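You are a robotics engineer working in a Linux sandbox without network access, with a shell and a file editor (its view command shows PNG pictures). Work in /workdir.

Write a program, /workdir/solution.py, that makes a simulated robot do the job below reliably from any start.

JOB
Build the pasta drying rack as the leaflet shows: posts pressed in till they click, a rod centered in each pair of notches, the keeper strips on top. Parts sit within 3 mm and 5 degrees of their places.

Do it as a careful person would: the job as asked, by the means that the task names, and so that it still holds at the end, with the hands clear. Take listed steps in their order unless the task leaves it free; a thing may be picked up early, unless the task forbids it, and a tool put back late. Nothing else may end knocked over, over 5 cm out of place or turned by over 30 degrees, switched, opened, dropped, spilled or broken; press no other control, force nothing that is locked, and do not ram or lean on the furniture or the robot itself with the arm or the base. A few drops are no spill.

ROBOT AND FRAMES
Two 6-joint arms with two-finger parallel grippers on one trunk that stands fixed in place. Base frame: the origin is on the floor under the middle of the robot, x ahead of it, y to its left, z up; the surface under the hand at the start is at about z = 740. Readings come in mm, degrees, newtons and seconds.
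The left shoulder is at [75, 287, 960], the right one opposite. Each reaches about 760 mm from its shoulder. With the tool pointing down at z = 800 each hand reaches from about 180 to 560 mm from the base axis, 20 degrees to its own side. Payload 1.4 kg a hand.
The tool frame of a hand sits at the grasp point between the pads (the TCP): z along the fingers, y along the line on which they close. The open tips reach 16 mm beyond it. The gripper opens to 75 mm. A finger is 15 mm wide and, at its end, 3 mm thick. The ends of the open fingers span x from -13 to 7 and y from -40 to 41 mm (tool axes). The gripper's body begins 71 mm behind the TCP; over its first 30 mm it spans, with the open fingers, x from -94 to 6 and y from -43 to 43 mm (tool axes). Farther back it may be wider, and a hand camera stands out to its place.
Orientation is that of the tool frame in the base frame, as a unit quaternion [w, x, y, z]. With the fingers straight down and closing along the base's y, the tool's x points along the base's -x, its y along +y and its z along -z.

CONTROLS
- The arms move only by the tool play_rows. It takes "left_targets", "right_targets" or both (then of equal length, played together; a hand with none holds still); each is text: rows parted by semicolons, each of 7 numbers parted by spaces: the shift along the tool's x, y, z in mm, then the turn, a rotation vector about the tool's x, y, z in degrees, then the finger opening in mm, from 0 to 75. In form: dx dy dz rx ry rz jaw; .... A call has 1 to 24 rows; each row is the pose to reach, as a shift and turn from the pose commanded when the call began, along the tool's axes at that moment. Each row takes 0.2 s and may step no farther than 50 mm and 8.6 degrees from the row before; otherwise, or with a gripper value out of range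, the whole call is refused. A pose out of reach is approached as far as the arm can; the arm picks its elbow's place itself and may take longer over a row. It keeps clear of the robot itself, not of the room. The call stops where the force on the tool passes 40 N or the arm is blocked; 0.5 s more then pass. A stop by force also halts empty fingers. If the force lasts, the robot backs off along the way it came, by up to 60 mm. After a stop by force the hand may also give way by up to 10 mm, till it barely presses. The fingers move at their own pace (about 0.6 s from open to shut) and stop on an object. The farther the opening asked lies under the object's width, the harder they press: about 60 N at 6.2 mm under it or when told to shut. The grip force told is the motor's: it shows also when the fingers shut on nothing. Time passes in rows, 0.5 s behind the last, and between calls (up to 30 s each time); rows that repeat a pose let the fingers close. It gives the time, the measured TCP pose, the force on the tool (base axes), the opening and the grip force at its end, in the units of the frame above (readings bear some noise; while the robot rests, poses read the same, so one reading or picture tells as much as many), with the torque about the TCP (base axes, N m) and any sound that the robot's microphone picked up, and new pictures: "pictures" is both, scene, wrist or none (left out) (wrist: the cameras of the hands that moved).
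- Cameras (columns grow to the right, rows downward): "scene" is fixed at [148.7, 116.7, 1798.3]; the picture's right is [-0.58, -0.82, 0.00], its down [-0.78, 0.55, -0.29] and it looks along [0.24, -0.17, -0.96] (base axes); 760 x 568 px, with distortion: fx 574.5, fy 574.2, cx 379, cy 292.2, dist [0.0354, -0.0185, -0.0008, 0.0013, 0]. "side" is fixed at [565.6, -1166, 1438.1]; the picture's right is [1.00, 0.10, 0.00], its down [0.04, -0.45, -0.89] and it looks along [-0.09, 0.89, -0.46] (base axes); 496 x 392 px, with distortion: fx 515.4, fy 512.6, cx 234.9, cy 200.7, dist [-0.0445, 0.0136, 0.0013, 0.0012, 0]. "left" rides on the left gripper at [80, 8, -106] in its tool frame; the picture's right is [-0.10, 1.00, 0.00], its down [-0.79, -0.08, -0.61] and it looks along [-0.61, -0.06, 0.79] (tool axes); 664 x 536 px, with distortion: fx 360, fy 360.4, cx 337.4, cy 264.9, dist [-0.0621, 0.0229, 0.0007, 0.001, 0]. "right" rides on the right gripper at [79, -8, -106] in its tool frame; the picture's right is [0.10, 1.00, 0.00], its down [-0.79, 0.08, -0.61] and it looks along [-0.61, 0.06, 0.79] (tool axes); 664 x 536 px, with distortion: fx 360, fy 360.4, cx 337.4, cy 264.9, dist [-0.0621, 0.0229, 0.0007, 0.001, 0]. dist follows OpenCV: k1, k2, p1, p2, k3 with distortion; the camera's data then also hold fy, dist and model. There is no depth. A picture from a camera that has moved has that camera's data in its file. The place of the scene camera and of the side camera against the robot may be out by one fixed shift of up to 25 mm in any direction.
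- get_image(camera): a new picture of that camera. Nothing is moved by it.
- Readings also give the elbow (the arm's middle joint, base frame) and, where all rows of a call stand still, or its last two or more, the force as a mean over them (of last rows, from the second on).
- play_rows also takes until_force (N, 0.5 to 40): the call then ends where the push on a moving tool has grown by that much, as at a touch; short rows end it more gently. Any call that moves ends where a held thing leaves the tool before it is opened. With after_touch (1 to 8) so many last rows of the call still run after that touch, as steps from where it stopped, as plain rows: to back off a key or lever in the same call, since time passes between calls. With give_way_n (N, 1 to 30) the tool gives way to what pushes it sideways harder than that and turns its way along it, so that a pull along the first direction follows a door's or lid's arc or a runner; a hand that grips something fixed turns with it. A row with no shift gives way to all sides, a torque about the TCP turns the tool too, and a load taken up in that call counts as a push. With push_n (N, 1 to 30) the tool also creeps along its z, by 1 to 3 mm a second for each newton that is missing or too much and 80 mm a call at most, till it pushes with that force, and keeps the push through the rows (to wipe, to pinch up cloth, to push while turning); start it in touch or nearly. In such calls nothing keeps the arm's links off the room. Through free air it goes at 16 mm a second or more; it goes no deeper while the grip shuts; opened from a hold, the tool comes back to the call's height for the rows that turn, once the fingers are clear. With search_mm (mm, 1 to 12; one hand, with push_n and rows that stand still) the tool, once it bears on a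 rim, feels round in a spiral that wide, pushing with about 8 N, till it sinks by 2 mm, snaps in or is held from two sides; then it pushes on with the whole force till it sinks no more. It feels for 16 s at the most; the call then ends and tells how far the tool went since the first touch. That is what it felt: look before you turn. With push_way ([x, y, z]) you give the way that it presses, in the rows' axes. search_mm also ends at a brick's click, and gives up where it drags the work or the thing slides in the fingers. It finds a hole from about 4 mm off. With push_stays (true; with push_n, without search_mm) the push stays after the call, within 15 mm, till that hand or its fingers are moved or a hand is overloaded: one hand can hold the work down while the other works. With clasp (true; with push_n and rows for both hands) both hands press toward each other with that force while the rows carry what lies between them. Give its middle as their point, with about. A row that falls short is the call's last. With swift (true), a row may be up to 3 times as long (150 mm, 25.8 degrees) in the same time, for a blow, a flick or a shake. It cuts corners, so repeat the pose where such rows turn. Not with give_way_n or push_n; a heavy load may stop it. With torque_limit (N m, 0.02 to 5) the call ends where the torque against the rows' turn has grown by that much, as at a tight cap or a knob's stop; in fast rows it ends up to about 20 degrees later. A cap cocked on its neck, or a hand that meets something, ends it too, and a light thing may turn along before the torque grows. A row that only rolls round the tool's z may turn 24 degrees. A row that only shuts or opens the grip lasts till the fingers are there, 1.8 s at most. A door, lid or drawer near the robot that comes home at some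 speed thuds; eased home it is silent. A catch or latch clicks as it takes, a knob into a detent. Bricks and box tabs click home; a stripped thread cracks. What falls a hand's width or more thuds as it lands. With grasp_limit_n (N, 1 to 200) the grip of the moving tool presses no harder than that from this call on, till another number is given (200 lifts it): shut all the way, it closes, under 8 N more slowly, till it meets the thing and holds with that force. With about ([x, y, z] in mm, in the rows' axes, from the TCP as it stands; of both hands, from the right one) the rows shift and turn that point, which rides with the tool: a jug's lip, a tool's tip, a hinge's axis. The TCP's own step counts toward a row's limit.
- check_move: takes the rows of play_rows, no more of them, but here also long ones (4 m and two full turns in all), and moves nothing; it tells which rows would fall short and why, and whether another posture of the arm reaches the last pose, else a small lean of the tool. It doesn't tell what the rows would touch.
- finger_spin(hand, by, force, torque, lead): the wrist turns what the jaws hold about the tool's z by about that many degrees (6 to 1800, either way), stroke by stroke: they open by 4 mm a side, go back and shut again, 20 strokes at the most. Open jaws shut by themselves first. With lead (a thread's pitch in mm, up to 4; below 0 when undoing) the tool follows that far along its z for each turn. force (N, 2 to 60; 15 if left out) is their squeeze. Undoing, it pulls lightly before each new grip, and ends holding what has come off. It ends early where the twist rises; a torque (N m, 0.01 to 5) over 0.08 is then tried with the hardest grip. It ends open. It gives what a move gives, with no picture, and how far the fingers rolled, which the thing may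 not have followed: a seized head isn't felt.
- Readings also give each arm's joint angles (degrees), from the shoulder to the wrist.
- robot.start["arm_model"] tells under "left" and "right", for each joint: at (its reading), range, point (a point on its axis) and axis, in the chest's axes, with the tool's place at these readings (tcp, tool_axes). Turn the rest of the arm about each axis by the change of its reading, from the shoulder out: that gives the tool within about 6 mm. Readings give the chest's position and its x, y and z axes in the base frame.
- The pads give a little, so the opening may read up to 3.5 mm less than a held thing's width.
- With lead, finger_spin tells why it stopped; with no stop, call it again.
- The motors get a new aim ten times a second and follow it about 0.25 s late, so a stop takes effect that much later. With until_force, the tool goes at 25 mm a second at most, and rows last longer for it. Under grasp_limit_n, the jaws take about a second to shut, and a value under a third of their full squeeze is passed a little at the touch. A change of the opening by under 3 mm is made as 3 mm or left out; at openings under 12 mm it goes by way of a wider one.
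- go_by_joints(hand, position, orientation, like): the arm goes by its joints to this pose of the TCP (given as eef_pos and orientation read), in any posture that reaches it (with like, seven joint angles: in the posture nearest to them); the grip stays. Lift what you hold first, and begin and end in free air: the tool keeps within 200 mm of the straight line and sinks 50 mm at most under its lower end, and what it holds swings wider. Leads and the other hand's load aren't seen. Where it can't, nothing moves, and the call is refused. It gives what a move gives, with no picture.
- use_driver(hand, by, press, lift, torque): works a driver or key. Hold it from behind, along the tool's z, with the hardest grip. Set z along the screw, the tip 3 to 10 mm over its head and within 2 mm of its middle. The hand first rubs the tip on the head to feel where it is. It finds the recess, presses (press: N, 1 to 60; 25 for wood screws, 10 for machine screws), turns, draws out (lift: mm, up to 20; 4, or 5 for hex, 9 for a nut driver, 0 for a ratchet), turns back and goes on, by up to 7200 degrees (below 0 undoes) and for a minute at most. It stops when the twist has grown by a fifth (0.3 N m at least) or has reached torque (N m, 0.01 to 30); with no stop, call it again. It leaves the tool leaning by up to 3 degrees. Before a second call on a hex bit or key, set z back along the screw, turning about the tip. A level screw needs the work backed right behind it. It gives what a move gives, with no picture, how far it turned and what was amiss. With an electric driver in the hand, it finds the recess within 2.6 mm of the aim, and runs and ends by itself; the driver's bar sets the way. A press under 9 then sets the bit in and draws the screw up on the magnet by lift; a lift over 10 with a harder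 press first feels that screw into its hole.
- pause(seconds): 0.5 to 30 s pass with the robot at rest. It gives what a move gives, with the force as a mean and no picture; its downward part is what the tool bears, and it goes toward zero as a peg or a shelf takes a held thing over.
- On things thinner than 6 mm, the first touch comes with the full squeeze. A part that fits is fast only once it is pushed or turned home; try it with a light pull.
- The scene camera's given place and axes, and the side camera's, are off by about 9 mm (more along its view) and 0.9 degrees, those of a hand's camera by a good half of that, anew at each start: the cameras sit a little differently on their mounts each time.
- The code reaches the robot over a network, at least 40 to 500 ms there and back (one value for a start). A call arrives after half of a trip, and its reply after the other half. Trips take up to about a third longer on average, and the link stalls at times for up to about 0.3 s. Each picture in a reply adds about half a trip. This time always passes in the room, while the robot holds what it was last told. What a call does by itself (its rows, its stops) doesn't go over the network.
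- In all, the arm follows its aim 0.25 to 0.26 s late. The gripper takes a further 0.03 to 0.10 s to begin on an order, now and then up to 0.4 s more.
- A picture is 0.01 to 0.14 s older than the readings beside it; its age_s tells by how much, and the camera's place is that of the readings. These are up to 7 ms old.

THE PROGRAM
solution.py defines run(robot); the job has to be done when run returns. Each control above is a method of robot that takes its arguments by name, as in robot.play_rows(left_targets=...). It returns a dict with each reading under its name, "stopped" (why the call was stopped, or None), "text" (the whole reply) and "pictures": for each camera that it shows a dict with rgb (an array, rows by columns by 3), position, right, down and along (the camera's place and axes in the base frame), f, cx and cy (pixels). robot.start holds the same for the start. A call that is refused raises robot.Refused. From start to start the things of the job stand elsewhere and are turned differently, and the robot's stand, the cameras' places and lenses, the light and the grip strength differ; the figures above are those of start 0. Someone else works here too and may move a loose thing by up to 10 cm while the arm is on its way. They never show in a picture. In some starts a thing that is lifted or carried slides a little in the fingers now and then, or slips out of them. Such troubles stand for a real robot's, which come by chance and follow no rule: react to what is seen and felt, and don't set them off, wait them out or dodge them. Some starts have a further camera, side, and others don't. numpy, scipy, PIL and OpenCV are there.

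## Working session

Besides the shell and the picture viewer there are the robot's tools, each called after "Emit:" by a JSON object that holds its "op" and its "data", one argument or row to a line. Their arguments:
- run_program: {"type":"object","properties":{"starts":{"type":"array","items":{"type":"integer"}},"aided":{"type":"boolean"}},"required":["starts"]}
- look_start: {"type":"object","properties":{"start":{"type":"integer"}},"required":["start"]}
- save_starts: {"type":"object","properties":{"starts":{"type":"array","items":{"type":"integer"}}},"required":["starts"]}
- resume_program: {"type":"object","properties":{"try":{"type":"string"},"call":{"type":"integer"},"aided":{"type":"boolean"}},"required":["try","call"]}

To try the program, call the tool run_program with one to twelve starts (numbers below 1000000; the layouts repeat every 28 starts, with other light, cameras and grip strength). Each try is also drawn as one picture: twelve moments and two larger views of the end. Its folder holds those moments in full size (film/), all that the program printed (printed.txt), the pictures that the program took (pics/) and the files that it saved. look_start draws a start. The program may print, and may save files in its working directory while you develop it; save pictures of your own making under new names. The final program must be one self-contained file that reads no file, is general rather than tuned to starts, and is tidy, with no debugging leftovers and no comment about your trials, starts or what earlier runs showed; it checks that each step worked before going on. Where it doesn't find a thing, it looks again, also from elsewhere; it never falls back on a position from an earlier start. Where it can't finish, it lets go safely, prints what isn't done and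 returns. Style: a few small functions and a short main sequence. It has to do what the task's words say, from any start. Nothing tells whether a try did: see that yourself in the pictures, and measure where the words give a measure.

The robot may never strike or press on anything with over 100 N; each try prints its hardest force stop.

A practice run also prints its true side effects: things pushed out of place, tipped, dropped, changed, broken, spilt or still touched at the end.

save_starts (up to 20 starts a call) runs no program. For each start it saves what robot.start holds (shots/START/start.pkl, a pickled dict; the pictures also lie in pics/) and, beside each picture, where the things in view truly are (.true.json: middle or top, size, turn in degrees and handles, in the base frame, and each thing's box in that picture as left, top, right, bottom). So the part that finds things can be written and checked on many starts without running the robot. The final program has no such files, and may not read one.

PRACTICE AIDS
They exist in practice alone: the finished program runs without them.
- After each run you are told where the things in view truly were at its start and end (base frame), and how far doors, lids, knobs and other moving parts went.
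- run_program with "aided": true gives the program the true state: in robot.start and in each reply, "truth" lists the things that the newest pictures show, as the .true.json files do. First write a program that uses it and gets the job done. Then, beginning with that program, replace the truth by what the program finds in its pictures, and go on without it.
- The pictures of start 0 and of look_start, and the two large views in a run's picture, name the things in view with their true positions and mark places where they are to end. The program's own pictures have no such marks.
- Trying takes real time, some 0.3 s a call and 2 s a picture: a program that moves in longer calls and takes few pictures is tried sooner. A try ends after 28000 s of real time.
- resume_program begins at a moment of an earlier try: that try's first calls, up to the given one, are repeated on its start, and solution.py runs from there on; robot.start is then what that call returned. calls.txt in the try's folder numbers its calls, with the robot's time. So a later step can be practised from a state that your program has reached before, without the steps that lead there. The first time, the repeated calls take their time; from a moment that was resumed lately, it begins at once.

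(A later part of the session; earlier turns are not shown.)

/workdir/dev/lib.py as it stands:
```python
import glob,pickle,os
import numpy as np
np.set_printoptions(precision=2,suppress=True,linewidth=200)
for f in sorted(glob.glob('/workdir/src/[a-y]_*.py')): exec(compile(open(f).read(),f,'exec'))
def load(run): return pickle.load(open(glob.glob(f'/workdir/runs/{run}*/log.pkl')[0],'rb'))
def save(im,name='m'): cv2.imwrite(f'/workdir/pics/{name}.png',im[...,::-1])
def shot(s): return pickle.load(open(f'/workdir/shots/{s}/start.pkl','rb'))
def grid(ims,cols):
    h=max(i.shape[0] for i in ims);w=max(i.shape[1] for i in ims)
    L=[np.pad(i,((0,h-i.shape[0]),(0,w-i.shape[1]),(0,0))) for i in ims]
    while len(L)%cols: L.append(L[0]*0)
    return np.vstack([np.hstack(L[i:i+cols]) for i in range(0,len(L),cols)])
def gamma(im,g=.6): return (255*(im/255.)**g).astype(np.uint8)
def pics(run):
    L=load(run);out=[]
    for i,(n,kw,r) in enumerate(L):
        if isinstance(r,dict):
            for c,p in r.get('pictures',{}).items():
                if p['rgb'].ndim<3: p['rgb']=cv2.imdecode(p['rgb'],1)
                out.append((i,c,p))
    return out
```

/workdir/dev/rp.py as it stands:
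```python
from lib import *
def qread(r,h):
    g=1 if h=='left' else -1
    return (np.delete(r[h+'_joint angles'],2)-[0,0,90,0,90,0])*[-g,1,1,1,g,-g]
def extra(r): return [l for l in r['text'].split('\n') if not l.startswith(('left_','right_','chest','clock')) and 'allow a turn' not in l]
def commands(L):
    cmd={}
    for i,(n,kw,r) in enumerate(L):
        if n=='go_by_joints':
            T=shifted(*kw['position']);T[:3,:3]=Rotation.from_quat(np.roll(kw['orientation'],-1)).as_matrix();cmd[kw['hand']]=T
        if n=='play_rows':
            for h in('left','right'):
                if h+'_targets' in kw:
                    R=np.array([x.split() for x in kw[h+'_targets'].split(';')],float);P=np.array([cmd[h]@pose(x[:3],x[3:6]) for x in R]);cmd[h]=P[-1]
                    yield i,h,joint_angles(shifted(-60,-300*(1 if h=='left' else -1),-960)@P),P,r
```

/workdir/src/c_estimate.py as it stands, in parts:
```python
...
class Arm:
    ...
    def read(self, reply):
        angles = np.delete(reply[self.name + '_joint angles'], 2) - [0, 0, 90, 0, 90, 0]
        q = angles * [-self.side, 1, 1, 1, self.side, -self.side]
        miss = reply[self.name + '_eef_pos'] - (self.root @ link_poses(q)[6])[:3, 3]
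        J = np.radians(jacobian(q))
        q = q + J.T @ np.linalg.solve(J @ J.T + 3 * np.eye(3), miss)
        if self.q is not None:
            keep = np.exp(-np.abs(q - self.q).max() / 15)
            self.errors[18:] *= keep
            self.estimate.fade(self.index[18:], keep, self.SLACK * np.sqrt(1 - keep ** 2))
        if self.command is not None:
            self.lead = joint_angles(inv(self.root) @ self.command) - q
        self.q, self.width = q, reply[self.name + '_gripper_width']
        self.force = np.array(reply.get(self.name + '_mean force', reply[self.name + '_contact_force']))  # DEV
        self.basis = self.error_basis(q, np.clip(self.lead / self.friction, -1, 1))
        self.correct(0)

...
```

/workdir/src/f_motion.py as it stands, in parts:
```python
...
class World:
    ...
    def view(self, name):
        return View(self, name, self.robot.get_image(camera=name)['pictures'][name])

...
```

Emit:
{"op": "run_program", "data": {
  "starts": [8,7,12],
  "aided": true
}}

```text
start 8: the program crashed; ended at 706 s after 272 calls; force stops 0; side effects: pr post1 on the floor; pr post0 is still touched; picture: runs/013_start8/film.png
truly, at the start (base frame, mm): pasta rack base middle [457.0, 60.0, 753.0], turned 80.0 degrees; notched rail middle [295.0, 53.0, 751.0], turned -88.0 degrees; keeper strip middle [424.0, -184.0, 746.0], turned 3.0 degrees; notched rail middle [236.0, 57.0, 751.0], turned -88.0 degrees; keeper strip middle [405.0, -237.0, 746.0], turned -1.0 degrees; drying rod middle [244.0, 370.0, 758.0], turned -84.0 degrees; drying rod middle [279.0, 374.0, 758.0], turned -84.0 degrees; drying rod middle [313.0, 377.0, 758.0], turned -84.0 degrees; drying rod middle [348.0, 381.0, 758.0], turned -84.0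 degrees; drying rod middle [381.0, 384.0, 758.0], turned -84.0 degrees; drying rod middle [418.0, 388.0, 758.0], turned -84.0 degrees; drying rod middle [453.0, 392.0, 758.0], turned -84.0 degrees; drying rod middle [485.0, 395.0, 758.0], turned -84.0 degrees; drying rod middle [522.0, 399.0, 758.0], turned -84.0 degrees; rack post middle [365.0, -313.0, 872.0], turned -110.0 degrees; rack post middle [431.0, -337.0, 872.0], turned -110.0 degrees
truly, at the end (base frame, mm): pasta rack base middle [390.0, 63.0, 753.0], turned 93.0 degrees; notched rail middle [387.0, 349.0, 775.0], turned 6.0 degrees; keeper strip middle [468.0, -190.0, 746.0], turned 70.0 degrees; notched rail middle [377.0, 420.0, 775.0], turned 6.0 degrees; keeper strip middle [480.0, -223.0, 746.0], turned 70.0 degrees; drying rod middle [244.0, 370.0, 758.0], turned -84.0 degrees; drying rod middle [278.0, 373.0, 758.0], turned -84.0 degrees; drying rod middle [313.0, 377.0, 758.0], turned -84.0 degrees; drying rod middle [348.0, 381.0, 758.0], turned -84.0 degrees; drying rod middle [381.0, 384.0, 758.0], turned -84.0 degrees; drying rod middle [418.0, 388.0, 758.0], turned -84.0 degrees; drying rod middle [453.0, 392.0, 758.0], turned -84.0 degrees; drying rod middle [485.0, 395.0, 758.0], turned -84.0 degrees; drying rod middle [523.0, 399.0, 758.0], turned -84.0 degrees; rack post middle [633.0, -144.0, 872.0], turned 9.0 degrees; rack post middle [878.0, -872.0, 11.0], turned 1.0 degrees
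ost 54 0.0
  watch left 233 4.8
   fit post 0 0.0
   fit post 0 0.0
   fit post 0 0.0
   fit post 0 0.0
   peak 1.39 [ 659.96 -266.8   751.  ] 134 0.006
   fit post 86 0.0
  watch left 91 4.8
   fit post 0 0.0
   fit post 0 0.0
   fit post 33 0.0
   fit post 81 0.0
   peak 1.38 [ 713.28 -270.59  751.  ] 150 0.008
   peak 1.31 [ 626.41 -230.81  751.  ] 162 0.019
   fit post 34 0.0
   fit post 15 0.68
  watch right 31 4.7
   fit post 0 0.0
   fit post 0 0.0
   fit post 0 0.0
   fit post 0 0.0
   peak 1.25 [ 650.09 -161.67  751.  ] 46 0.013
   peak 1.23 [ 497.38 -150.18  751.  ] 70 0.039
   fit post 54 0.0
   fit post 88 0.0
  watch right 42 4.4
   fit post 0 0.0
   fit post 0 0.0
   fit post 0 0.0
   fit post 22 0.0
  watch left 5 7.7
   fit post 0 0.0
   fit post 0 0.0
   fit post 0 0.0
   fit post 0 0.0
  watch left 73 4.8
   fit post 0 0.0
   fit post 0 0.0
   fit post 0 0.0
   fit post 0 0.0
  watch left 184 4.6
   fit post 0 0.0
   fit post 0 0.0
   fit post 0 0.0
   fit post 0 0.0
  watch right 343 4.2
   fit post 104 0.0
   fit post 126 0.0
   fit post 113 0.0
   fit post 145 0.0
   peak 1.21 [ 531.01 -221.5   751.  ] 4 0.016
   fit post 101 0.0
  watch right 55 4.9
   fit post 18 0.0
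   fit post 39 0.0
   fit post 64 0.0
   fit post 91 0.0
   peak 1.35 [ 305.46 -540.96  751.  ] 132 0.037
   fit post 147 0.0
  watch right 163 4.6
   fit post 0 0.0
   fit post 0 0.0
   fit post 0 0.0
   fit post 0 0.0
   peak 1.23 [729.2  -45.24 751.  ] 4 0.045
   fit post 75 0.0
  watch left 66 4.3
   fit post 0 0.0
   fit post 0 0.0
   fit post 0 0.0
   fit post 0 0.0
  watch left 243 4.3
   fit post 0 0.0
   fit post 0 0.0
   fit post 0 0.0
   fit post 0 0.0
trouble: no way to bring a post to its place
calls 273 real 962 cpu 111
Traceback (most recent call last):
  File "solution.py", line 1571, in run
    real_run(Spy(robot))
    ~~~~~~~~^^^^^^^^^^^^
  File "solution.py", line 1532, in run
    persist(world, fill, kind, seat)
    ~~~~~~~^^^^^^^^^^^^^^^^^^^^^^^^^
  File "solution.py", line 1521, in persist
    raise last
  File "solution.py", line 1517, in persist
    return step(world, *arguments)
  File "solution.py", line 1441, in fill
    raise Trouble(f'no way to bring a {kind} to its place')
<run_path>.Trouble: no way to bring a post to its place

start 7: the program crashed; ended at 601 s after 370 calls; force stops 0; side effects: pr rail0 is still touched; picture: runs/013_start7/film.png
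truly, at the start (base frame, mm): pasta rack base middle [506.0, 119.0, 753.0], turned 107.0 degrees; notched rail middle [338.0, 90.0, 751.0], turned -88.0 degrees; keeper strip middle [463.0, -125.0, 746.0], turned 0.0 degrees; notched rail middle [289.0, 130.0, 751.0], turned -90.0 degrees; keeper strip middle [463.0, -185.0, 746.0], turned -4.0 degrees; drying rod middle [289.0, 479.0, 758.0], turned -93.0 degrees; drying rod middle [324.0, 477.0, 758.0], turned -93.0 degrees; drying rod middle [359.0, 475.0, 758.0], turned -93.0 degrees; drying rod middle [394.0, 473.0, 758.0], turned -93.0 degrees; drying rod middle [426.0, 471.0, 758.0], turned -93.0 degrees; drying rod middle [463.0, 469.0, 758.0], turned -93.0 degrees; drying rod middle [498.0, 467.0, 758.0], turned -93.0 degrees; drying rod middle [531.0, 465.0, 758.0], turned -93.0 degrees; drying rod middle [568.0, 463.0, 758.0], turned -93.0 degrees; rack post middle [387.0, -291.0, 872.0], turned -99.0 degrees; rack post middle [456.0, -302.0, 872.0], turned -99.0 degrees
truly, at the end (base frame, mm): pasta rack base middle [365.0, 110.0, 753.0], turned 98.0 degrees; notched rail middle [324.0, 106.0, 1045.0], turned -88.0 degrees; keeper strip middle [463.0, -125.0, 746.0], turned 0.0 degrees; notched rail middle [426.0, 119.0, 968.0], turned -82.0 degrees; keeper strip middle [463.0, -185.0, 746.0], turned -4.0 degrees; drying rod middle [289.0, 479.0, 758.0], turned -93.0 degrees; drying rod middle [324.0, 477.0, 758.0], turned -93.0 degrees; drying rod middle [359.0, 475.0, 758.0], turned -93.0 degrees; drying rod middle [394.0, 473.0, 758.0], turned -93.0 degrees; drying rod middle [426.0, 471.0, 758.0], turned -93.0 degrees; drying rod middle [463.0, 469.0, 758.0], turned -93.0 degrees; drying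 rod middle [498.0, 467.0, 758.0], turned -93.0 degrees; drying rod middle [531.0, 465.0, 758.0], turned -93.0 degrees; drying rod middle [568.0, 463.0, 758.0], turned -93.0 degrees; rack post middle [448.0, -40.0, 875.0], turned -61.0 degrees; rack post middle [325.0, -56.0, 875.0], turned -99.0 degrees
confirm rail ('right', 'left', 'scene') [[142, 0], [133, 48], [14, 5]]
  confirm rail ('right', 'left', 'scene') [[139, 0], [143, 125], [14, 12]]
trouble: out of the left arm's reach
aside rail left 0.3 [422.35 411.85 775.05] 2.5
trouble: out of the left arm's reach
aside rail left 0.3 [422.35 411.85 775.05] 2.5
trouble: out of the left arm's reach
aside rail left 0.3 [422.35 411.85 775.05] 2.5
trouble: out of the left arm's reach
aside rail left 0.3 [422.35 411.85 775.05] 2.5
trouble: out of the left arm's reach
calls 371 real 948 cpu 76
Traceback (most recent call last):
  File "solution.py", line 1571, in run
    real_run(Spy(robot))
    ~~~~~~~~^^^^^^^^^^^^
  File "solution.py", line 1532, in run
    persist(world, fill, kind, seat)
    ~~~~~~~^^^^^^^^^^^^^^^^^^^^^^^^^
  File "solution.py", line 1521, in persist
    raise last
  File "solution.py", line 1517, in persist
    return step(world, *arguments)
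  File "solution.py", line 1438, in fill
    if plan is None and any(set_aside(world, part, goals) for part in parts):
                        ~~~^^^^^^^^^^^^^^^^^^^^^^^^^^^^^^^^^^^^^^^^^^^^^^^^^
  File "solution.py", line 1438, in <genexpr>
    if plan is None and any(set_aside(world, part, goals) for part in parts):
                            ~~~~~~~~~^^^^^^^^^^^^^^^^^^^^
  File "solution.py", line 1424, in set_aside
    install(world, plan, empty_seats(world, 'post')[k]) if part.kind == 'post' else lay_down(world, plan)
                                                                                    ~~~~~~~~^^^^^^^^^^^^^
  File "solution.py", line 1367, in lay_down
    world.travel(arm, arm.posture(tool_for(arm, shifted(0, 0, 30) @ plan.goal)))
    ~~~~~~~~~~~~^^^^^^^^^^^^^^^^^^^^^^^^^^^^^^^^^^^^^^^^^^^^^^^^^^^^^^^^^^^^^^^^
  File "solution.py", line 921, in travel
    self.unhook(arm)
    ~~~~~~~~~~~^^^^^
  File "solution.py", line 943, in unhook
    self.glide(arm, shifted(0, 0, 18) @ arm.pose())
    ~~~~~~~~~~^^^^^^^^^^^^^^^^^^^^^^^^^^^^^^^^^^^^^
  File "solution.py", line 955, in glide
    self.follow({arm: self.line(arm, goal, speed)})
                      ~~~~~~~~~^^^^^^^^^^^^^^^^^^
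  File "solution.py", line 951, in line
    raise Trouble(f'out of the {arm.name} arm\'s reach')
<run_path>.Trouble: out of the left arm's reach

start 12: the program ran to its end; ended at 997 s after 610 calls; force stops 0; side effects: none; picture: runs/013_start12/film.png
truly, at the start (base frame, mm): pasta rack base middle [471.0, -25.0, 753.0], turned -87.0 degrees; notched rail middle [334.0, -65.0, 751.0], turned -91.0 degrees; keeper strip middle [565.0, -274.0, 746.0], turned 1.0 degrees; notched rail middle [278.0, -60.0, 751.0], turned -92.0 degrees; keeper strip middle [455.0, -347.0, 746.0], turned 0.0 degrees; drying rod middle [300.0, 276.0, 758.0], turned -81.0 degrees; drying rod middle [335.0, 282.0, 758.0], turned -81.0 degrees; drying rod middle [369.0, 287.0, 758.0], turned -81.0 degrees; drying rod middle [404.0, 293.0, 758.0], turned -81.0 degrees; drying rod middle [436.0, 298.0, 758.0], turned -81.0 degrees; drying rod middle [473.0, 304.0, 758.0], turned -81.0 degrees; drying rod middle [507.0, 310.0, 758.0], turned -81.0 degrees; drying rod middle [539.0, 316.0, 758.0], turned -81.0 degrees; drying rod middle [576.0, 322.0, 758.0], turned -81.0 degrees; rack post middle [361.0, -417.0, 872.0], turned -104.0 degrees; rack post middle [429.0, -433.0, 872.0], turned -104.0 degrees
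truly, at the end (base frame, mm): pasta rack base middle [369.0, -33.0, 753.0], turned -86.0 degrees; notched rail middle [307.0, -37.0, 968.0], turned -86.0 degrees; keeper strip middle [430.0, -29.0, 985.0], turned 94.0 degrees; notched rail middle [430.0, -29.0, 968.0], turned -86.0 degrees; keeper strip middle [307.0, -37.0, 985.0], turned 94.0 degrees; drying rod middle [366.0, -1.0, 972.0], turned 4.0 degrees; drying rod middle [373.0, -97.0, 972.0], turned 4.0 degrees; drying rod middle [377.0, -160.0, 972.0], turned 4.0 degrees; drying rod middle [375.0, -129.0, 972.0], turned 4.0 degrees; drying rod middle [370.0, -65.0, 973.0], turned 4.0 degrees; drying rod middle [367.0, -34.0, 973.0], turned 4.0 degrees; drying rod middle [364.0, 30.0, 973.0], turned 4.0 degrees; drying rod middle [363.0, 62.0, 973.0], turned 4.0 degrees; drying rod middle [360.0, 95.0, 972.0], turned 4.0 degrees; rack post middle [318.0, -197.0, 875.0], turned -81.0 degrees; rack post middle [296.0, 123.0, 875.0], turned -22.0 degrees
5, 33]]
  grasp miss [-0.12  0.65 -0.46 -0.18 -0.37  0.18]
  shut [-0.93  2.22  0.32 -0.33  0.17 -0.02] 10.6
  confirm rod ('right', 'left', 'scene') [[120, 118], [57, 54], [58, 53]]
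  over [ 2.31  3.31 16.25] [-0.15  0.31  0.09] [-0.36  0.    8.33]
  down [ 0.77 -0.44  0.35] [ 0.27  0.23 -0.03] [2.4 0.5 3.5]
  confirm rod ('right', 'left', 'scene') [[80, 72], [48, 43], [54, 48]]
  confirm rod ('right', 'left', 'scene') [[73, 66], [105, 102], [73, 66]]
  sits [-0.91  0.27 -0.15  0.   -0.05  0.09]
fill rod [128.   0.] left 1.7 [-9.04  0.    6.34] [-0.42  0.   -0.91] t 872.2
  watch right 0 4.0
  confirm rod ('left', 'scene') [[100, 91], [39, 25]]
  grasp miss [ 0.19  1.38 -0.97 -0.23 -0.01  0.12]
  shut [-0.69  0.97 -0.62 -0.14 -0.03  0.19] 10.5
  confirm rod ('right', 'left', 'scene') [[112, 107], [52, 51], [46, 44]]
  over [-0.43 -0.78 16.98] [ 0.07 -0.25 -0.05] [11.26  0.04  4.12]
  down [-0.37 -0.39  0.05] [0.12 0.21 0.08] [ 4.4 -0.9  2.2]
  confirm rod ('right', 'left', 'scene') [[61, 60], [52, 49], [40, 34]]
  confirm rod ('right', 'left', 'scene') [[68, 60], [97, 96], [55, 41]]
  sits [ 0.5   0.   -0.07  0.   -0.06  0.  ]
fill strip [  0. -62.] right 5.8 [-11.91   0.    14.2 ] [ 0.64  0.   -0.77] t 909.3
  watch left 65 8.3
  confirm strip ('right', 'scene') [[98, 97], [72, 60]]
  grasp miss [-0.85 -1.34 -0.79  0.1  -0.09  0.09]
  shut [-0.37 -1.49 -0.17  0.12 -0.12  0.1 ] 20.9
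  confirm strip ('left', 'right', 'scene') [[186, 181], [52, 30], [68, 59]]
  over [-0.85 -0.07 24.75] [ 0.03 -0.08  0.05] [ 0.05  0.04 18.66]
  down [-0.14  0.28  0.85] [-0.21 -0.15  0.09] [7.4 1.2 2.9]
  confirm strip ('left', 'right', 'scene') [[172, 145], [49, 33], [65, 49]]
  confirm strip ('left', 'right', 'scene') [[186, 162], [90, 48], [73, 57]]
  sits [ 0.1   0.01  0.04 -0.02 -0.04  0.  ]
fill strip [ 0. 62.] right 2.2 [-10.15   0.    14.5 ] [ 0.57  0.   -0.82] t 949.0
  watch left 119 7.9
  confirm strip ('right', 'scene') [[102, 102], [82, 81]]
  grasp miss [-0.22  0.94  0.45 -0.21 -0.22 -0.31]
  shut [-0.54  0.8   0.54 -0.12 -0.3  -0.34] 20.9
  confirm strip ('left', 'right', 'scene') [[169, 166], [53, 37], [86, 76]]
  over [-0.54 -0.54 24.53] [-0.16 -0.12 -0.17] [ 0.41  0.01 17.49]
  down [0.53 0.14 0.63] [-0.2  -0.05  0.11] [ 1.2 -0.3  4.8]
  confirm strip ('left', 'right', 'scene') [[133, 107], [51, 37], [82, 69]]
  confirm strip ('left', 'right', 'scene') [[153, 127], [95, 71], [111, 96]]
  sits [-0.25  0.08  0.08 -0.12  0.03  0.1 ]
calls 611 real 1546 cpu 138
```

View /workdir/runs/013_start12/film.png

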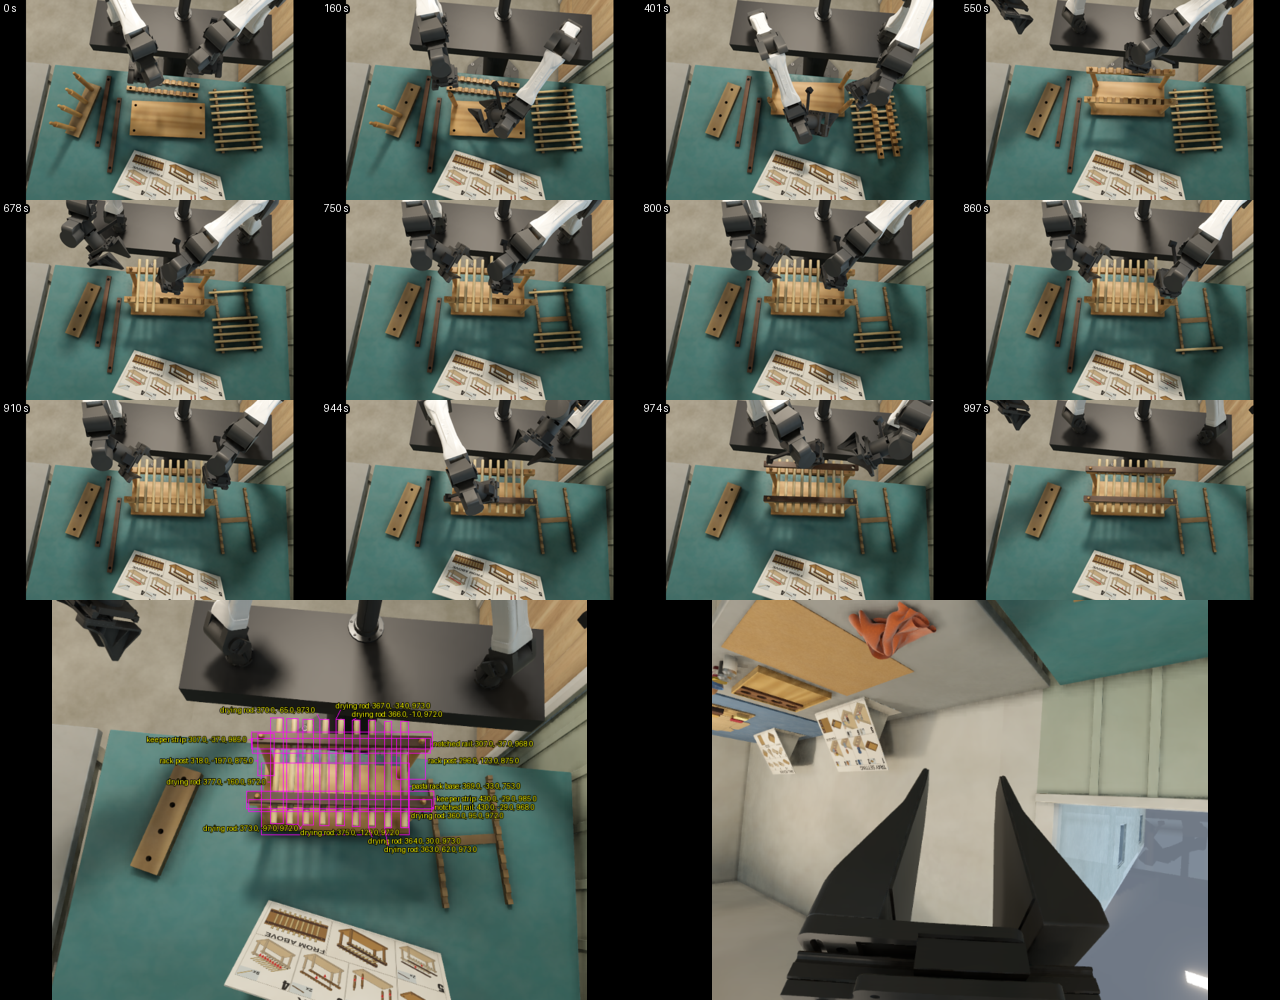

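```bash
cd /workdir; grep -v -e '^   ' -e watch runs/013_start12/printed.txt | cut -c1-170 | head -125
```

```text
fill post [160.  62.] right 1.7 [175.   0.   0.] [-0.77  0.   -0.64] t 79.9
  confirm post ('right', 'scene') [[86, 64], [49, 47]]
  grasp miss [-1.82  0.74  1.6  -0.11 -0.47 -0.04]
  shut [-1.72  0.89  1.64 -0.2  -0.45 -0.02] 20.6
  confirm post ('left', 'right', 'scene') [[119, 111], [89, 72], [17, 15]]
  over [-0.53 -1.84 20.59] [0.06 0.3  0.15] [114.12  -1.39 132.04]
  down [14.5  16.33 16.41] [-0.02 -3.61  0.1 ] [2.8 3.7 6.5]
  confirm post ('left', 'right', 'scene') [[126, 2], [91, 37], [15, 0]]
  confirm post ('left', 'right', 'scene') [[127, 126], [88, 67], [15, 12]]
  over [-0.42  0.   20.28] [-0.11  0.05 -0.13] [130.71   0.07 116.18]
  down [0.08 0.88 2.91] [ 0.07 -0.51  0.2 ] [0.1 0.3 1.8]
  confirm post ('left', 'right', 'scene') [[129, 117], [120, 117], [39, 35]]
  sits [ 1.95  0.02 -0.03  0.    0.15 -0.11]
fill post [-160.   62.] right 1.1 [175.   0.   0.] [-0.87  0.   -0.5 ] t 123.2
  confirm post ('right', 'scene') [[140, 115], [49, 44]]
  grasp miss [ 0.87 -0.16  0.69 -0.24  0.03 -0.02]
  shut [ 1.3   0.4   0.99 -0.21 -0.03 -0.16] 20.6
  confirm post ('left', 'right', 'scene') [[113, 106], [111, 86], [12, 11]]
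  over [-0.17 -0.63 17.75] [-0.1   0.14  0.04] [ 86.15  -0.31 150.48]
  down [ 1.44 -0.3   1.76] [-0.04 -0.2  -0.05] [ 1.  -0.5  3. ]
  confirm post ('left', 'right', 'scene') [[123, 122], [142, 129], [35, 32]]
  sits [ 1.44 -0.16 -0.24 -0.    0.06 -0.09]
berth [480.   -21.73] [365.   -31.73] 93.53386921196966 93.53386921196966 3.794393876360781 24.348130966850103 [ 251. -634.  893.  560.]
aside rail left 0.4 [433.76 371.39 775.  ] 1.7
  confirm rail ('left', 'scene') [[226, 226], [91, 74]]
  grasp miss [-0.18 -1.   -0.49 -0.15 -0.08  0.14]
  shut [-0.18 -0.61 -0.4  -0.2  -0.13  0.11] 21.6
  confirm rail ('right', 'left', 'scene') [[0, 0], [117, 97], [127, 121]]
  confirm rail ('left', 'scene') [[226, 223], [131, 126]]
aside rail left 0.3 [445.73 301.64 774.99] 1.7
  confirm rail ('left', 'scene') [[226, 226], [109, 96]]
  grasp miss [-1.1   0.76  0.64 -0.05 -0.09 -0.04]
  shut [-1.    1.16  0.51 -0.06 -0.12 -0.11] 21.6
  confirm rail ('right', 'left', 'scene') [[0, 0], [119, 86], [110, 69]]
  confirm rail ('left', 'scene') [[223, 222], [125, 116]]
pull [(np.float64(3.7), array([50.,  0.,  0.]), array([-0.57, -0.41,  0.71])), (np.float64(4.9), array([110.,   0.,   0.]), array([-0.64,  0.72, -0.26]))]
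  confirm post ('left', 'scene') [[89, 86], [39, 36]]
  grasp miss [-0.82  0.57  0.15  0.03 -0.09 -0.09]
  shut [-0.71  0.74  0.25  0.02  0.13 -0.19] 20.9
  confirm post ('right', 'scene') [[108, 95], [35, 34]]
  grasp miss [ 0.9  -0.05  0.    0.08 -0.02  0.11]
  shut [ 0.54 -0.21  0.23  0.13 -0.01  0.19] 20.7
  confirm base ('scene', 'left', 'right') [[128, 103], [138, 137], [96, 95]]
pulled [  0.46 -12.94   0.13   0.03  -0.12   0.62]
fill post [160. -62.] right 1.9 [175.   0.   0.] [-0.71  0.   -0.71] t 272.7
  confirm post ('right', 'scene') [[114, 113], [49, 47]]
  grasp miss [ 0.66 -0.5   0.03  0.08 -0.05  0.06]
  shut [-0.97 -0.89  0.95  0.1  -0.17  0.13] 20.6
  confirm post ('left', 'right', 'scene') [[93, 84], [91, 63], [13, 11]]
  over [-0.52 -0.45 19.69] [-0.2   0.16 -0.24] [123.69   0.39 121.58]
  down [-0.04  0.85  2.99] [-0.17 -0.24  0.21] [2.1 1.3 4.1]
  confirm post ('left', 'right', 'scene') [[107, 102], [117, 109], [37, 32]]
  sits [ 1.52 -0.07 -0.48 -0.    0.33 -0.2 ]
fill post [-160.  -62.] right 1.5 [175.   0.   0.] [-0.77  0.   -0.64] t 306.9
  confirm post ('right', 'scene') [[132, 131], [51, 48]]
  grasp miss [ 0.78 -0.46 -1.26 -0.07  0.11  0.13]
  shut [ 0.38 -0.55 -0.91  0.11  0.08  0.07] 21.0
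  confirm post ('left', 'right', 'scene') [[135, 132], [104, 81], [11, 11]]
  over [-1.47 -1.24 15.98] [-0.34  0.4   0.03] [111.48   0.65 134.95]
  down [ 0.87 -0.27  1.69] [-0.24  0.03 -0.01] [1.1 1.2 5.7]
  confirm post ('left', 'right', 'scene') [[178, 176], [133, 126], [34, 31]]
  sits [ 1.31 -0.36  0.02  0.    0.13 -0.25]
  confirm post ('right', 'scene') [[143, 133], [20, 15]]
  grasp miss [-0.48 -0.19 -0.12  0.06 -0.16 -0.02]
  shut [ 0.83  0.19  1.5  -0.03  0.23 -0.17] 20.9
press right 14.5 31.751623544785286 [-0.91 -0.27 -0.32]
  press 6.350324708957057 [ 2.1  0.8 10. ] False [-0.16 -0.39 -1.12]
  press 12.700649417914114 [ 0.6 -1.5  9.2] False [-1.17 -0.16 -1.64]
  press 19.05097412687117 [ 2.7  0.7 15.1] True [-1.65 -0.16 -3.25]
  confirm post ('left', 'right', 'scene') [[173, 167], [146, 137], [20, 15]]
  pressed [  0.23  -0.17   0.32 -70.     0.05  -0.16]
  confirm post ('left', 'scene') [[143, 127], [37, 32]]
  grasp miss [ 0.01  0.77 -1.19  0.07 -0.19  0.17]
  shut [-0.29  0.39 -0.94  0.05 -0.23 -0.06] 20.9
press left 14.6 31.379540681018334 [-0.91 -0.4   0.14]
  press 6.275908136203666 [ 1.4 -0.9  9.6] True [-0.99  0.58 -1.91]
  confirm post ('right', 'left', 'scene') [[126, 121], [143, 133], [36, 33]]
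  pressed [  0.28  -0.4   -0.39 -40.    -0.01  -0.11]
  confirm post ('left', 'scene') [[143, 118], [44, 42]]
  grasp miss [-0.01  0.13  0.35 -0.23  0.14 -0.1 ]
  shut [-0.05  0.1   0.89 -0.2   0.07  0.11] 20.7
press left 11.3 42.54230109597261 [-0.94 -0.32 -0.12]
  press 6.4 [ 0.2 -0.2  9.2] False [-0.28  0.29 -0.32]
  press 12.8 [ 1.  -0.9 13.9] False [-0.5   0.67 -0.8 ]
  press 19.200000000000003 [-0.4  0.  14.5] False [-0.44  1.41 -1.17]
  press 25.6 [ 1.   0.9 20.7] True [-1.44  1.6  -2.54]
  confirm post ('right', 'left', 'scene') [[110, 108], [145, 123], [43, 40]]
  pressed [  0.62   0.05  -0.   -40.     0.05  -0.09]
  confirm post ('right', 'scene') [[144, 128], [38, 36]]
  grasp miss [-0.34 -0.93  0.27  0.   -0.18  0.17]
  shut [-0.25 -1.07  0.49  0.1  -0.14  0.14] 20.7
press right 11.6 41.5261093818099 [-0.94 -0.06 -0.34]
  press 6.4 [-1.5  0.3  8.1] False [-0.23  0.52 -0.77]
  press 12.8 [ 2.5  2.2 10. ] False [-0.87  0.03 -0.68]
  press 19.200000000000003 [-0.1  0.3 13.8] False [-1.35  0.2  -1.17]
  press 25.6 [ 0.8  2.5 18.9] False [-1.89 -1.49 -2.06]
  press 32.0 [ 2.6  1.5 22.1] True [-4.91 -0.82 -7.57]
  confirm post ('left', 'right', 'scene') [[180, 174], [144, 130], [41, 37]]
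  pressed [  0.55  -0.08   0.14 -80.    -0.07  -0.06]
fill rail [  0. -62.] left 4.9 [55.72  0.    9.2 ] [-0.64  0.   -0.77] t 465.0
  confirm rail ('left', 'scene') [[129, 120], [119, 113]]
  grasp miss [-0.05 -1.02 -0.52  0.02 -0.17  0.19]
  shut [-0.46 -1.24  0.3   0.03 -0.21  0.18] 21.6
  confirm rail ('right', 'left', 'scene') [[269, 262], [52, 51], [112, 82]]
  over [ 0.55 -0.33 44.75] [ 0.38 -0.29 -0.05] [-36.09   0.3   43.21]
  down [ 0.2  -0.27  0.41] [-0.16  0.08 -0.07] [ 7.1 -2.8  1.2]
  confirm rail ('right', 'left', 'scene') [[260, 242], [25, 20], [99, 83]]
  confirm rail ('right', 'left', 'scene') [[287, 268], [114, 102], [113, 95]]
  sits [-0.43 -0.23  0.02  0.09  0.04 -0.07]
fill rail [ 0. 62.] left 1.8 [-9.35  0.    9.5 ] [-0.57  0.   -0.82] t 508.7
  confirm rail ('left', 'scene') [[150, 148], [126, 121]]
  grasp miss [ 5.9  -1.08 -0.67  0.12  0.91 -0.06]
  shut [ 6.1  -1.19 -0.52  0.46  0.94  0.03] 21.6
  confirm rail ('right', 'left', 'scene') [[0, 0], [67, 30], [123, 115]]
  over [-0.26 -0.52 45.79] [ 0.24 -0.08 -0.13] [ 7.58 -0.06  4.94]
  down [-0.04 -0.7   2.3 ] [-0.26  0.47 -0.05] [ 3.8 -4.5  1.7]
  confirm rail ('right', 'left', 'scene') [[0, 0], [63, 61], [107, 100]]
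  confirm rail ('right', 'left', 'scene') [[0, 0], [142, 139], [132, 125]]
  sits [-0.03 -0.15  0.27 -0.    0.   -0.13]
fill rod [-128.    0.] left 2.5 [1.81 0.   6.76] [-0.26  0.   -0.97] t 549.6
  confirm rod ('left', 'scene') [[119, 119], [27, 26]]
  grasp miss [ 0.54 -1.19 -0.04  0.15 -0.11  0.04]
  shut [ 0.48 -1.29 -0.01  0.17 -0.04  0.08] 10.6
  confirm rod ('right', 'left', 'scene') [[134, 133], [51, 51], [65, 54]]
  over [ 0.65  0.3  14.93] [ 0.02  0.1  -0.01] [-1.59  0.    7.05]
```

```bash
cd /workdir; grep -v -e '^   ' runs/013_start8/printed.txt | cut -c1-170 | sed -n '11,75p'; echo ======; grep -v -e '^   ' runs/013_start7/printed.txt | cut -c1-170 | grep -e press -e trouble -e fill -e pull -e berth -e aside | head -50;  grep -v -e '^   ' runs/013_start7/printed.txt | cut -c1-170 | grep -A14 'fill rail .* 62'
```

```text
fill post [160.  62.] right 3.3 [175.   0.   0.] [-0.5   0.   -0.87] t 91.0
  watch left 586 3.7
  confirm post ('right', 'scene') [[123, 120], [52, 48]]
  grasp miss [ 2.49 -0.74 -0.19 -0.09  0.17  0.25]
  shut [ 2.22 -0.32  0.91  0.09  0.37  0.08] 20.5
  confirm post ('left', 'right', 'scene') [[113, 100], [85, 56], [6, 0]]
  over [ 0.93 -0.5  21.79] [-0.07 -0.13  0.02] [147.91  -0.57  87.53]
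  down [1.51 1.02 1.58] [-0.22 -0.17  0.09] [1.8 0.3 3. ]
  confirm post ('left', 'right', 'scene') [[124, 106], [126, 118], [30, 22]]
  sits [ 1.44  0.02 -0.14  0.    0.2   0.01]
fill post [-160.   62.] right 1.0 [175.   0.   0.] [-0.87  0.   -0.5 ] t 134.9
  watch left 355 3.6
  confirm post ('right', 'scene') [[145, 144], [34, 32]]
  grasp miss [-0.27 -0.77  1.41  0.08  0.18 -0.01]
  shut [-0.21 -0.95  1.37  0.09  0.18  0.01] 20.5
  confirm post ('left', 'right', 'scene') [[111, 105], [108, 75], [11, 11]]
  over [-0.4   0.36 19.69] [ 0.06  0.25 -0.01] [ 87.75   0.62 150.12]
  down [-0.67  0.77  1.37] [0.06 0.16 0.  ] [ 1.2 -1.5  4.6]
  confirm post ('left', 'right', 'scene') [[124, 121], [148, 132], [17, 16]]
  sits [ 1.62  0.05  0.02 -0.    0.13  0.14]
berth [449.63  51.37] [350.    51.37] 79.98588107915896 89.98588085842269 2.6785463358564083 19.588636743801036 [ 182. -547.  881.  650.]
aside rail left 0.3 [380.95 341.94 774.98] 2.2
  confirm rail ('left', 'scene') [[239, 239], [42, 42]]
  grasp miss [ 0.84 -0.53 -0.14 -0.05 -0.24  0.03]
  shut [ 0.78 -0.61 -0.13 -0.11 -0.18  0.09] 21.6
  confirm rail ('right', 'left', 'scene') [[0, 0], [108, 86], [59, 58]]
  confirm rail ('left', 'scene') [[238, 233], [70, 63]]
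aside rail left 0.3 [374.15 412.63 774.98] 2.1
  confirm rail ('left', 'scene') [[241, 241], [47, 47]]
  grasp miss [ 1.58  0.14  0.4   0.07  0.06 -0.15]
  shut [ 1.4   0.22  0.51  0.02 -0.01 -0.14] 21.6
  confirm rail ('right', 'left', 'scene') [[0, 0], [114, 89], [82, 71]]
  confirm rail ('left', 'scene') [[266, 266], [96, 89]]
pull [(np.float64(5.3), array([70.,  0.,  0.]), array([-0.57, -0.53,  0.63])), (np.float64(5.1), array([50.,  0.,  0.]), array([-0.5 ,  0.56, -0.66]))]
  confirm post ('left', 'scene') [[96, 83], [30, 23]]
  grasp miss [-0.25  1.18  0.92 -0.2  -0.14  0.02]
  shut [-0.58  1.44  1.14 -0.25 -0.03 -0.1 ] 20.8
  confirm post ('right', 'scene') [[136, 123], [33, 30]]
  grasp miss [-1.45 -0.88  1.31 -0.09 -0.24 -0.05]
  shut [-0.28 -0.22  1.09 -0.58  0.1  -0.03] 20.5
  confirm base ('scene', 'left', 'right') [[84, 84], [123, 122], [100, 95]]
pulled [  3.28 -31.5    0.09   0.03  -0.05   2.39]
fill post [160. -62.] right 3.4 [175.   0.   0.] [-0.5   0.   -0.87] t 335.7
  watch left 664 3.3
  confirm post ('right', 'scene') [[120, 119], [15, 14]]
  grasp miss [ 0.35  1.1   0.36  0.07  0.19 -0.16]
  shut [ 0.48  1.35  0.78  0.06  0.16 -0.14] 20.8
trouble: a post has slipped out
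  watch left 352 7.5
  watch left 382 4.2
  watch left 72 5.0
  watch left 255 4.8
  watch left 480 4.4
  watch right 191 4.7
  watch left 144 4.3
  watch left 44 4.1
  watch left 152 4.8
  watch right 228 4.6
  watch left 244 4.7
  watch right 75 4.6
fill post [160. -62.] right 3.8 [175.   0.   0.] [-0.5   0.   -0.87] t 452.2
  watch left 108 3.4
  confirm post ('right', 'scene') [[120, 0], [39, 0]]
  confirm post ('right', 'scene') [[120, 0], [39, 0]]
trouble: a post is not where it was
======
fill post [160.  62.] right 3.5 [175.   0.   0.] [-0.5   0.   -0.87] t 74.1
fill post [-160.   62.] right 1.2 [175.   0.   0.] [-0.82  0.   -0.57] t 108.8
berth [504.96 128.75] [350.   128.75] 107.17855903684784 92.17855942930885 2.892170541882848 31.223426391349875 [ 239. -478.  935.  719.]
aside rail left 0.3 [421.99 410.94 775.06] 2.4
aside rail left 0.4 [425.98 481.97 775.07] 2.3
pull [(np.float64(5.5), array([70.,  0.,  0.]), array([-0.57, -0.63,  0.53])), (np.float64(5.5), array([50.,  0.,  0.]), array([-0.5 ,  0.81, -0.3 ]))]
pulled [ -1.37 -28.13   0.13  -0.1   -0.03   0.51]
fill post [160. -62.] right 4.7 [175.   0.   0.] [-0.34  0.   -0.94] t 258.7
fill post [-160.  -62.] right 1.1 [175.   0.   0.] [-0.87  0.   -0.5 ] t 300.9
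press left 11.6 42.26065138432837 [-0.94 -0.3  -0.17]
  press 6.4 [ 2.1  1.9 10.6] False [-0.21  0.27 -0.47]
  press 12.8 [ 0.5 -0.3 16.4] False [-0.32  0.11 -0.79]
  press 19.200000000000003 [ 3.4  2.4 17.8] True [-1.06  0.55 -1.92]
  pressed [  0.58  -0.02  -0.22 -50.     0.02  -0.01]
press left 14.2 32.70186541956244 [-0.91 -0.42  0.07]
  press 6.4 [2.3 0.  9.7] False [-0.45  0.56 -0.72]
  press 12.8 [-2.4  1.7 12.9] True [-1.08 -0.03 -2.14]
  pressed [  0.23   0.01  -0.02 -30.     0.13  -0.06]
press right 13.2 34.62844078637312 [-0.94  0.17 -0.3 ]
  press 6.4 [-0.7 -1.1  8.5] False [ 0.06 -0.28 -0.76]
  press 12.8 [ 1.9  1.4 13. ] False [-0.53 -0.69 -1.14]
  press 19.200000000000003 [-2.6 -4.4 16.4] True [-1.29 -1.43 -3.62]
  pressed [  0.25  -0.26   0.1  -80.     0.06  -0.1 ]
press right 17.0 26.972826168102202 [-0.91  0.14 -0.4 ]
  press 5.39456523362044 [-2.3 -2.2  6.7] False [-0.19  0.67 -1.09]
  press 10.78913046724088 [3.1 2.8 9.9] False [-1.46 -0.7  -1.69]
  press 16.18369570086132 [-4.5 -3.1 13. ] False [-0.94 -1.81 -3.35]
  press 21.57826093448176 [-0.4  1.  17.4] False [-1.72 -0.92 -3.77]
  press 26.972826168102202 [ 1.2  0.6 22.7] True [-3.52 -2.41 -7.28]
  pressed [ -0.05  -0.03   0.08 -60.     0.05  -0.27]
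fill rail [  0. -62.] left 5.9 [-8.28  0.    9.2 ] [-0.64  0.   -0.77] t 460.1
fill rail [ 0. 62.] left 2.5 [-8.28  0.    9.2 ] [-0.64  0.   -0.77] t 501.4
trouble: out of the left arm's reach
aside rail left 0.3 [422.35 411.85 775.05] 2.5
trouble: out of the left arm's reach
aside rail left 0.3 [422.35 411.85 775.05] 2.5
trouble: out of the left arm's reach
aside rail left 0.3 [422.35 411.85 775.05] 2.5
trouble: out of the left arm's reach
aside rail left 0.3 [422.35 411.85 775.05] 2.5
trouble: out of the left arm's reach
  File "solution.py", line 1438, in fill
  File "solution.py", line 1424, in set_aside
fill rail [ 0. 62.] left 2.5 [-8.28  0.    9.2 ] [-0.64  0.   -0.77] t 501.4
  watch right 167 7.9
  confirm rail ('left', 'scene') [[119, 104], [97, 94]]
  grasp miss [ 1.16 -0.29 -1.39  0.16  0.16  0.27]
  shut [ 0.76 -0.37 -1.2   0.09  0.17  0.24] 21.5
  confirm rail ('right', 'left', 'scene') [[139, 127], [49, 44], [45, 43]]
  over [-5.6  14.61 42.14] [ 1.35 -3.76  1.33] [12.04  0.04  3.37]
  down [-4.05 13.03  4.98] [ 0.46 -3.11  1.54] [ 0.   9.1 10.2]
  confirm rail ('right', 'left', 'scene') [[92, 0], [51, 5], [34, 29]]
  confirm rail ('right', 'left', 'scene') [[120, 0], [63, 56], [39, 33]]
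  confirm rail ('right', 'left', 'scene') [[132, 0], [66, 60], [32, 30]]
  confirm rail ('right', 'left', 'scene') [[132, 0], [66, 59], [32, 30]]
  over [ 0.94 -4.9  44.6 ] [ 0.07  0.39 -0.26] [11.88  0.1   4.55]
  down [  5.25 -11.07   6.1 ] [-1.91  2.98 -0.81] [ 3.6 -2.7  2.1]
  confirm rail ('right', 'left', 'scene') [[136, 0], [68, 63], [16, 16]]
```

View /workdir/runs/013_start8/film.png

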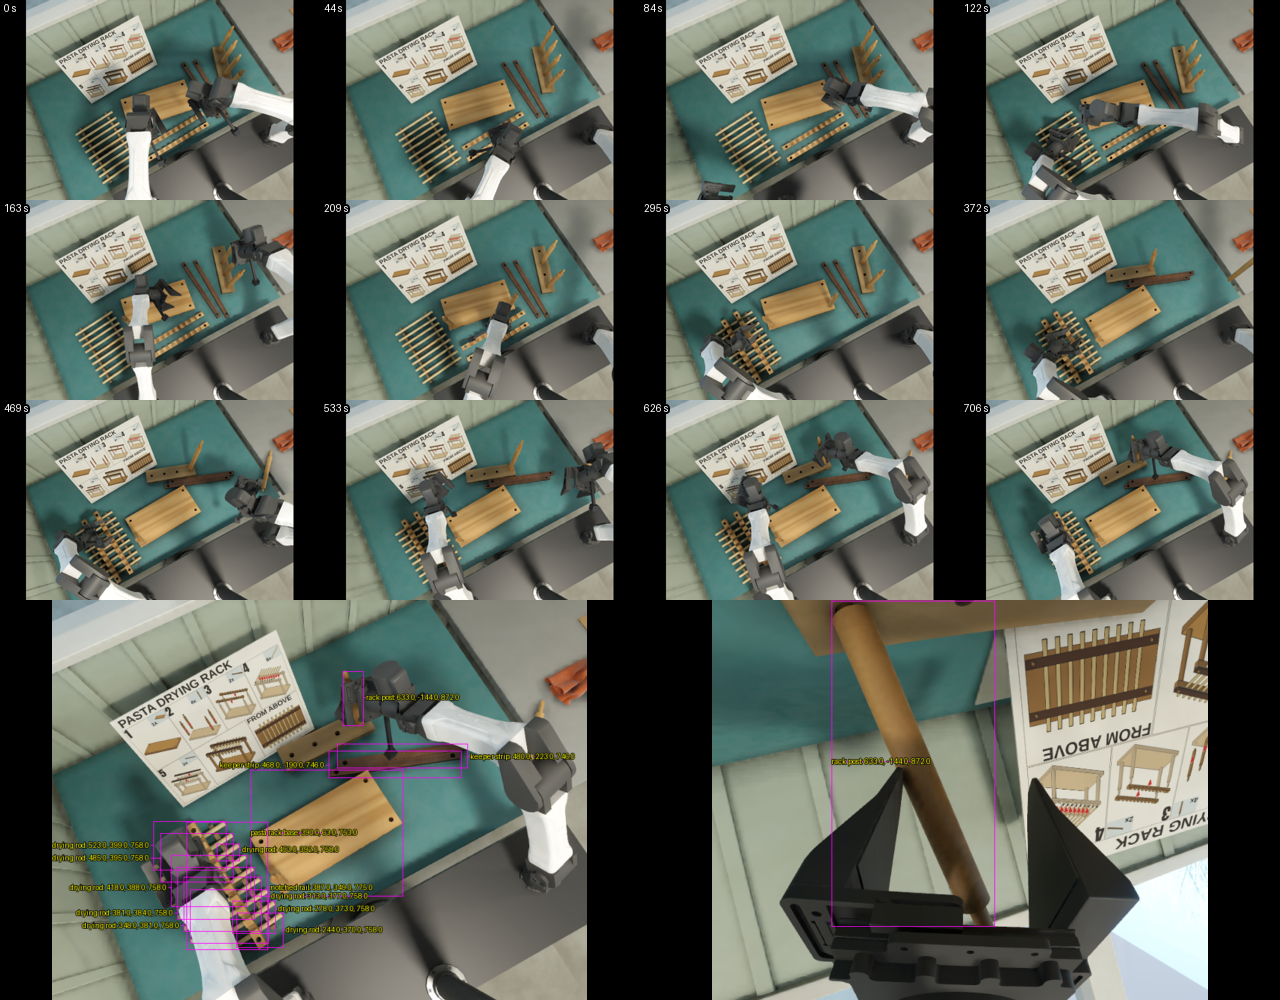

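```bash
cd /workdir/dev; ls ../runs/013_start8/film; cat > a.py <<'E'
from rp import *
L=load('013_start8')
for i,(n,kw,r) in enumerate(L):
    if isinstance(r,dict) and 300<r.get('clock',0)<385:
        if n=='get_image': print(i,'img',kw['camera']);continue
        for h in('left','right'):
            if h+'_targets' in kw: print(i,r['clock'],h,kw[h+'_targets'].count(';')+1,r[h+'_eef_pos'],r[h+'_gripper_width'],r[h+'_contact_force'],extra(r))
P=[(i,c,p) for i,c,p in pics('013_start8') if 300<L[i][2].get('clock',0)<385]
ims=[]
for i,c,p in P:
    im=gamma(p['rgb'],.75).copy();im=cv2.resize(im,(500,390),interpolation=cv2.INTER_AREA);cv2.putText(im,f'{i} {c}',(5,25),0,.8,(255,0,0),2);ims.append(im)
save(grid(ims[:12],4))
E
python a.py
```

```text
00_0s.png
01_44s.png
02_84s.png
03_122s.png
04_163s.png
05_209s.png
06_295s.png
07_372s.png
08_469s.png
09_533s.png
10_626s.png
11_706s.png
126 301.9 left 5 [420.4, 221.3, 830.7] 39.5 [0.8, 0.1, 2.1] []
127 303.3 left 1 [420.1, 221.2, 830.3] 20.8 [0.0, 0.9, 1.9] []
128 309.4 right 24 [344.8, -148.3, 856.7] 39.5 [-2.6, -0.7, 1.1] []
129 310.5 right 1 [344.9, -148.3, 856.8] 39.5 [-3.5, -0.8, 1.6] []
132 315.1 right 7 [357.2, -110.5, 833.6] 39.5 [-2.6, -1.9, 1.5] []
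133 316.7 right 3 [361.2, -102.2, 826.9] 39.5 [-2.9, -1.3, 1.4] []
134 318.7 right 5 [366.0, -84.6, 821.2] 39.5 [-3.7, -3.0, 2.3] []
135 320.3 right 3 [368.5, -86.3, 821.1] 39.5 [-2.1, -0.3, 1.1] []
136 321.7 right 1 [367.7, -86.8, 820.2] 20.5 [-2.0, -0.3, 2.6] []
137 325.6 left 14 [308.6, 218.1, 836.1] 20.8 [5.5, 0.9, -1.5] []
137 325.6 right 14 [318.0, -99.0, 834.4] 20.5 [3.4, 1.1, 0.4] []
138 327.0 left 1 [310.2, 219.2, 836.3] 20.8 [-0.1, -2.1, -3.1] []
138 327.0 right 1 [317.3, -101.1, 834.9] 20.5 [2.5, 3.3, -3.9] []
139 328.5 left 1 [310.1, 218.9, 836.2] 39.8 [0.1, 0.0, -1.6] []
140 331.3 left 9 [283.4, 275.4, 882.2] 39.8 [-0.2, -3.1, -1.5] []
141 332.9 right 1 [317.2, -101.3, 834.8] 39.5 [1.8, 0.9, -3.3] []
142 335.7 right 9 [303.0, -165.5, 868.4] 39.5 [-0.5, 1.4, -3.4] ['heard: thud, thud, thud, thud']
146 342.0 left 8 [400.3, 300.1, 870.8] 74.9 [-4.0, -1.8, 1.3] []
147 347.9 right 24 [451.2, -290.2, 972.8] 39.5 [-3.1, -0.9, -1.3] []
148 349.7 right 4 [452.0, -320.7, 974.6] 39.5 [0.5, 0.1, 0.4] []
151 354.3 right 7 [480.1, -345.3, 951.2] 39.5 [-5.0, -0.2, 0.3] []
152 355.9 right 3 [488.1, -352.1, 946.9] 39.5 [-5.0, 0.5, -0.1] []
153 357.9 right 5 [500.6, -361.5, 937.8] 39.5 [-3.7, 0.3, -0.3] []
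154 359.3 right 1 [501.0, -361.5, 937.5] 20.8 [-3.9, -0.1, 0.3] []
155 361.7 right 7 [501.5, -361.6, 979.2] 10.7 [-0.2, 0.3, -3.2] []
156 366.6 right 19 [449.3, 218.5, 992.7] 10.9 [-1.5, -5.6, -1.4] []
157 372.4 right 24 [300.6, -434.1, 1141.1] 10.7 [3.1, 1.0, 0.5] []
158 374.4 right 5 [242.6, -445.1, 1130.9] 10.7 [2.2, 1.6, 1.5] []
159 378.8 left 17 [232.6, 454.5, 1130.9] 74.9 [1.7, 0.5, -1.8] []Traceback (most recent call last):
  File "/workdir/dev/a.py", line 12, in <module>
    save(grid(ims[:12],4))
         ~~~~^^^^^^^^^^^^
  File "/workdir/dev/lib.py", line 9, in grid
    h=max(i.shape[0] for i in ims);w=max(i.shape[1] for i in ims)
ValueError: max() iterable argument is empty
```

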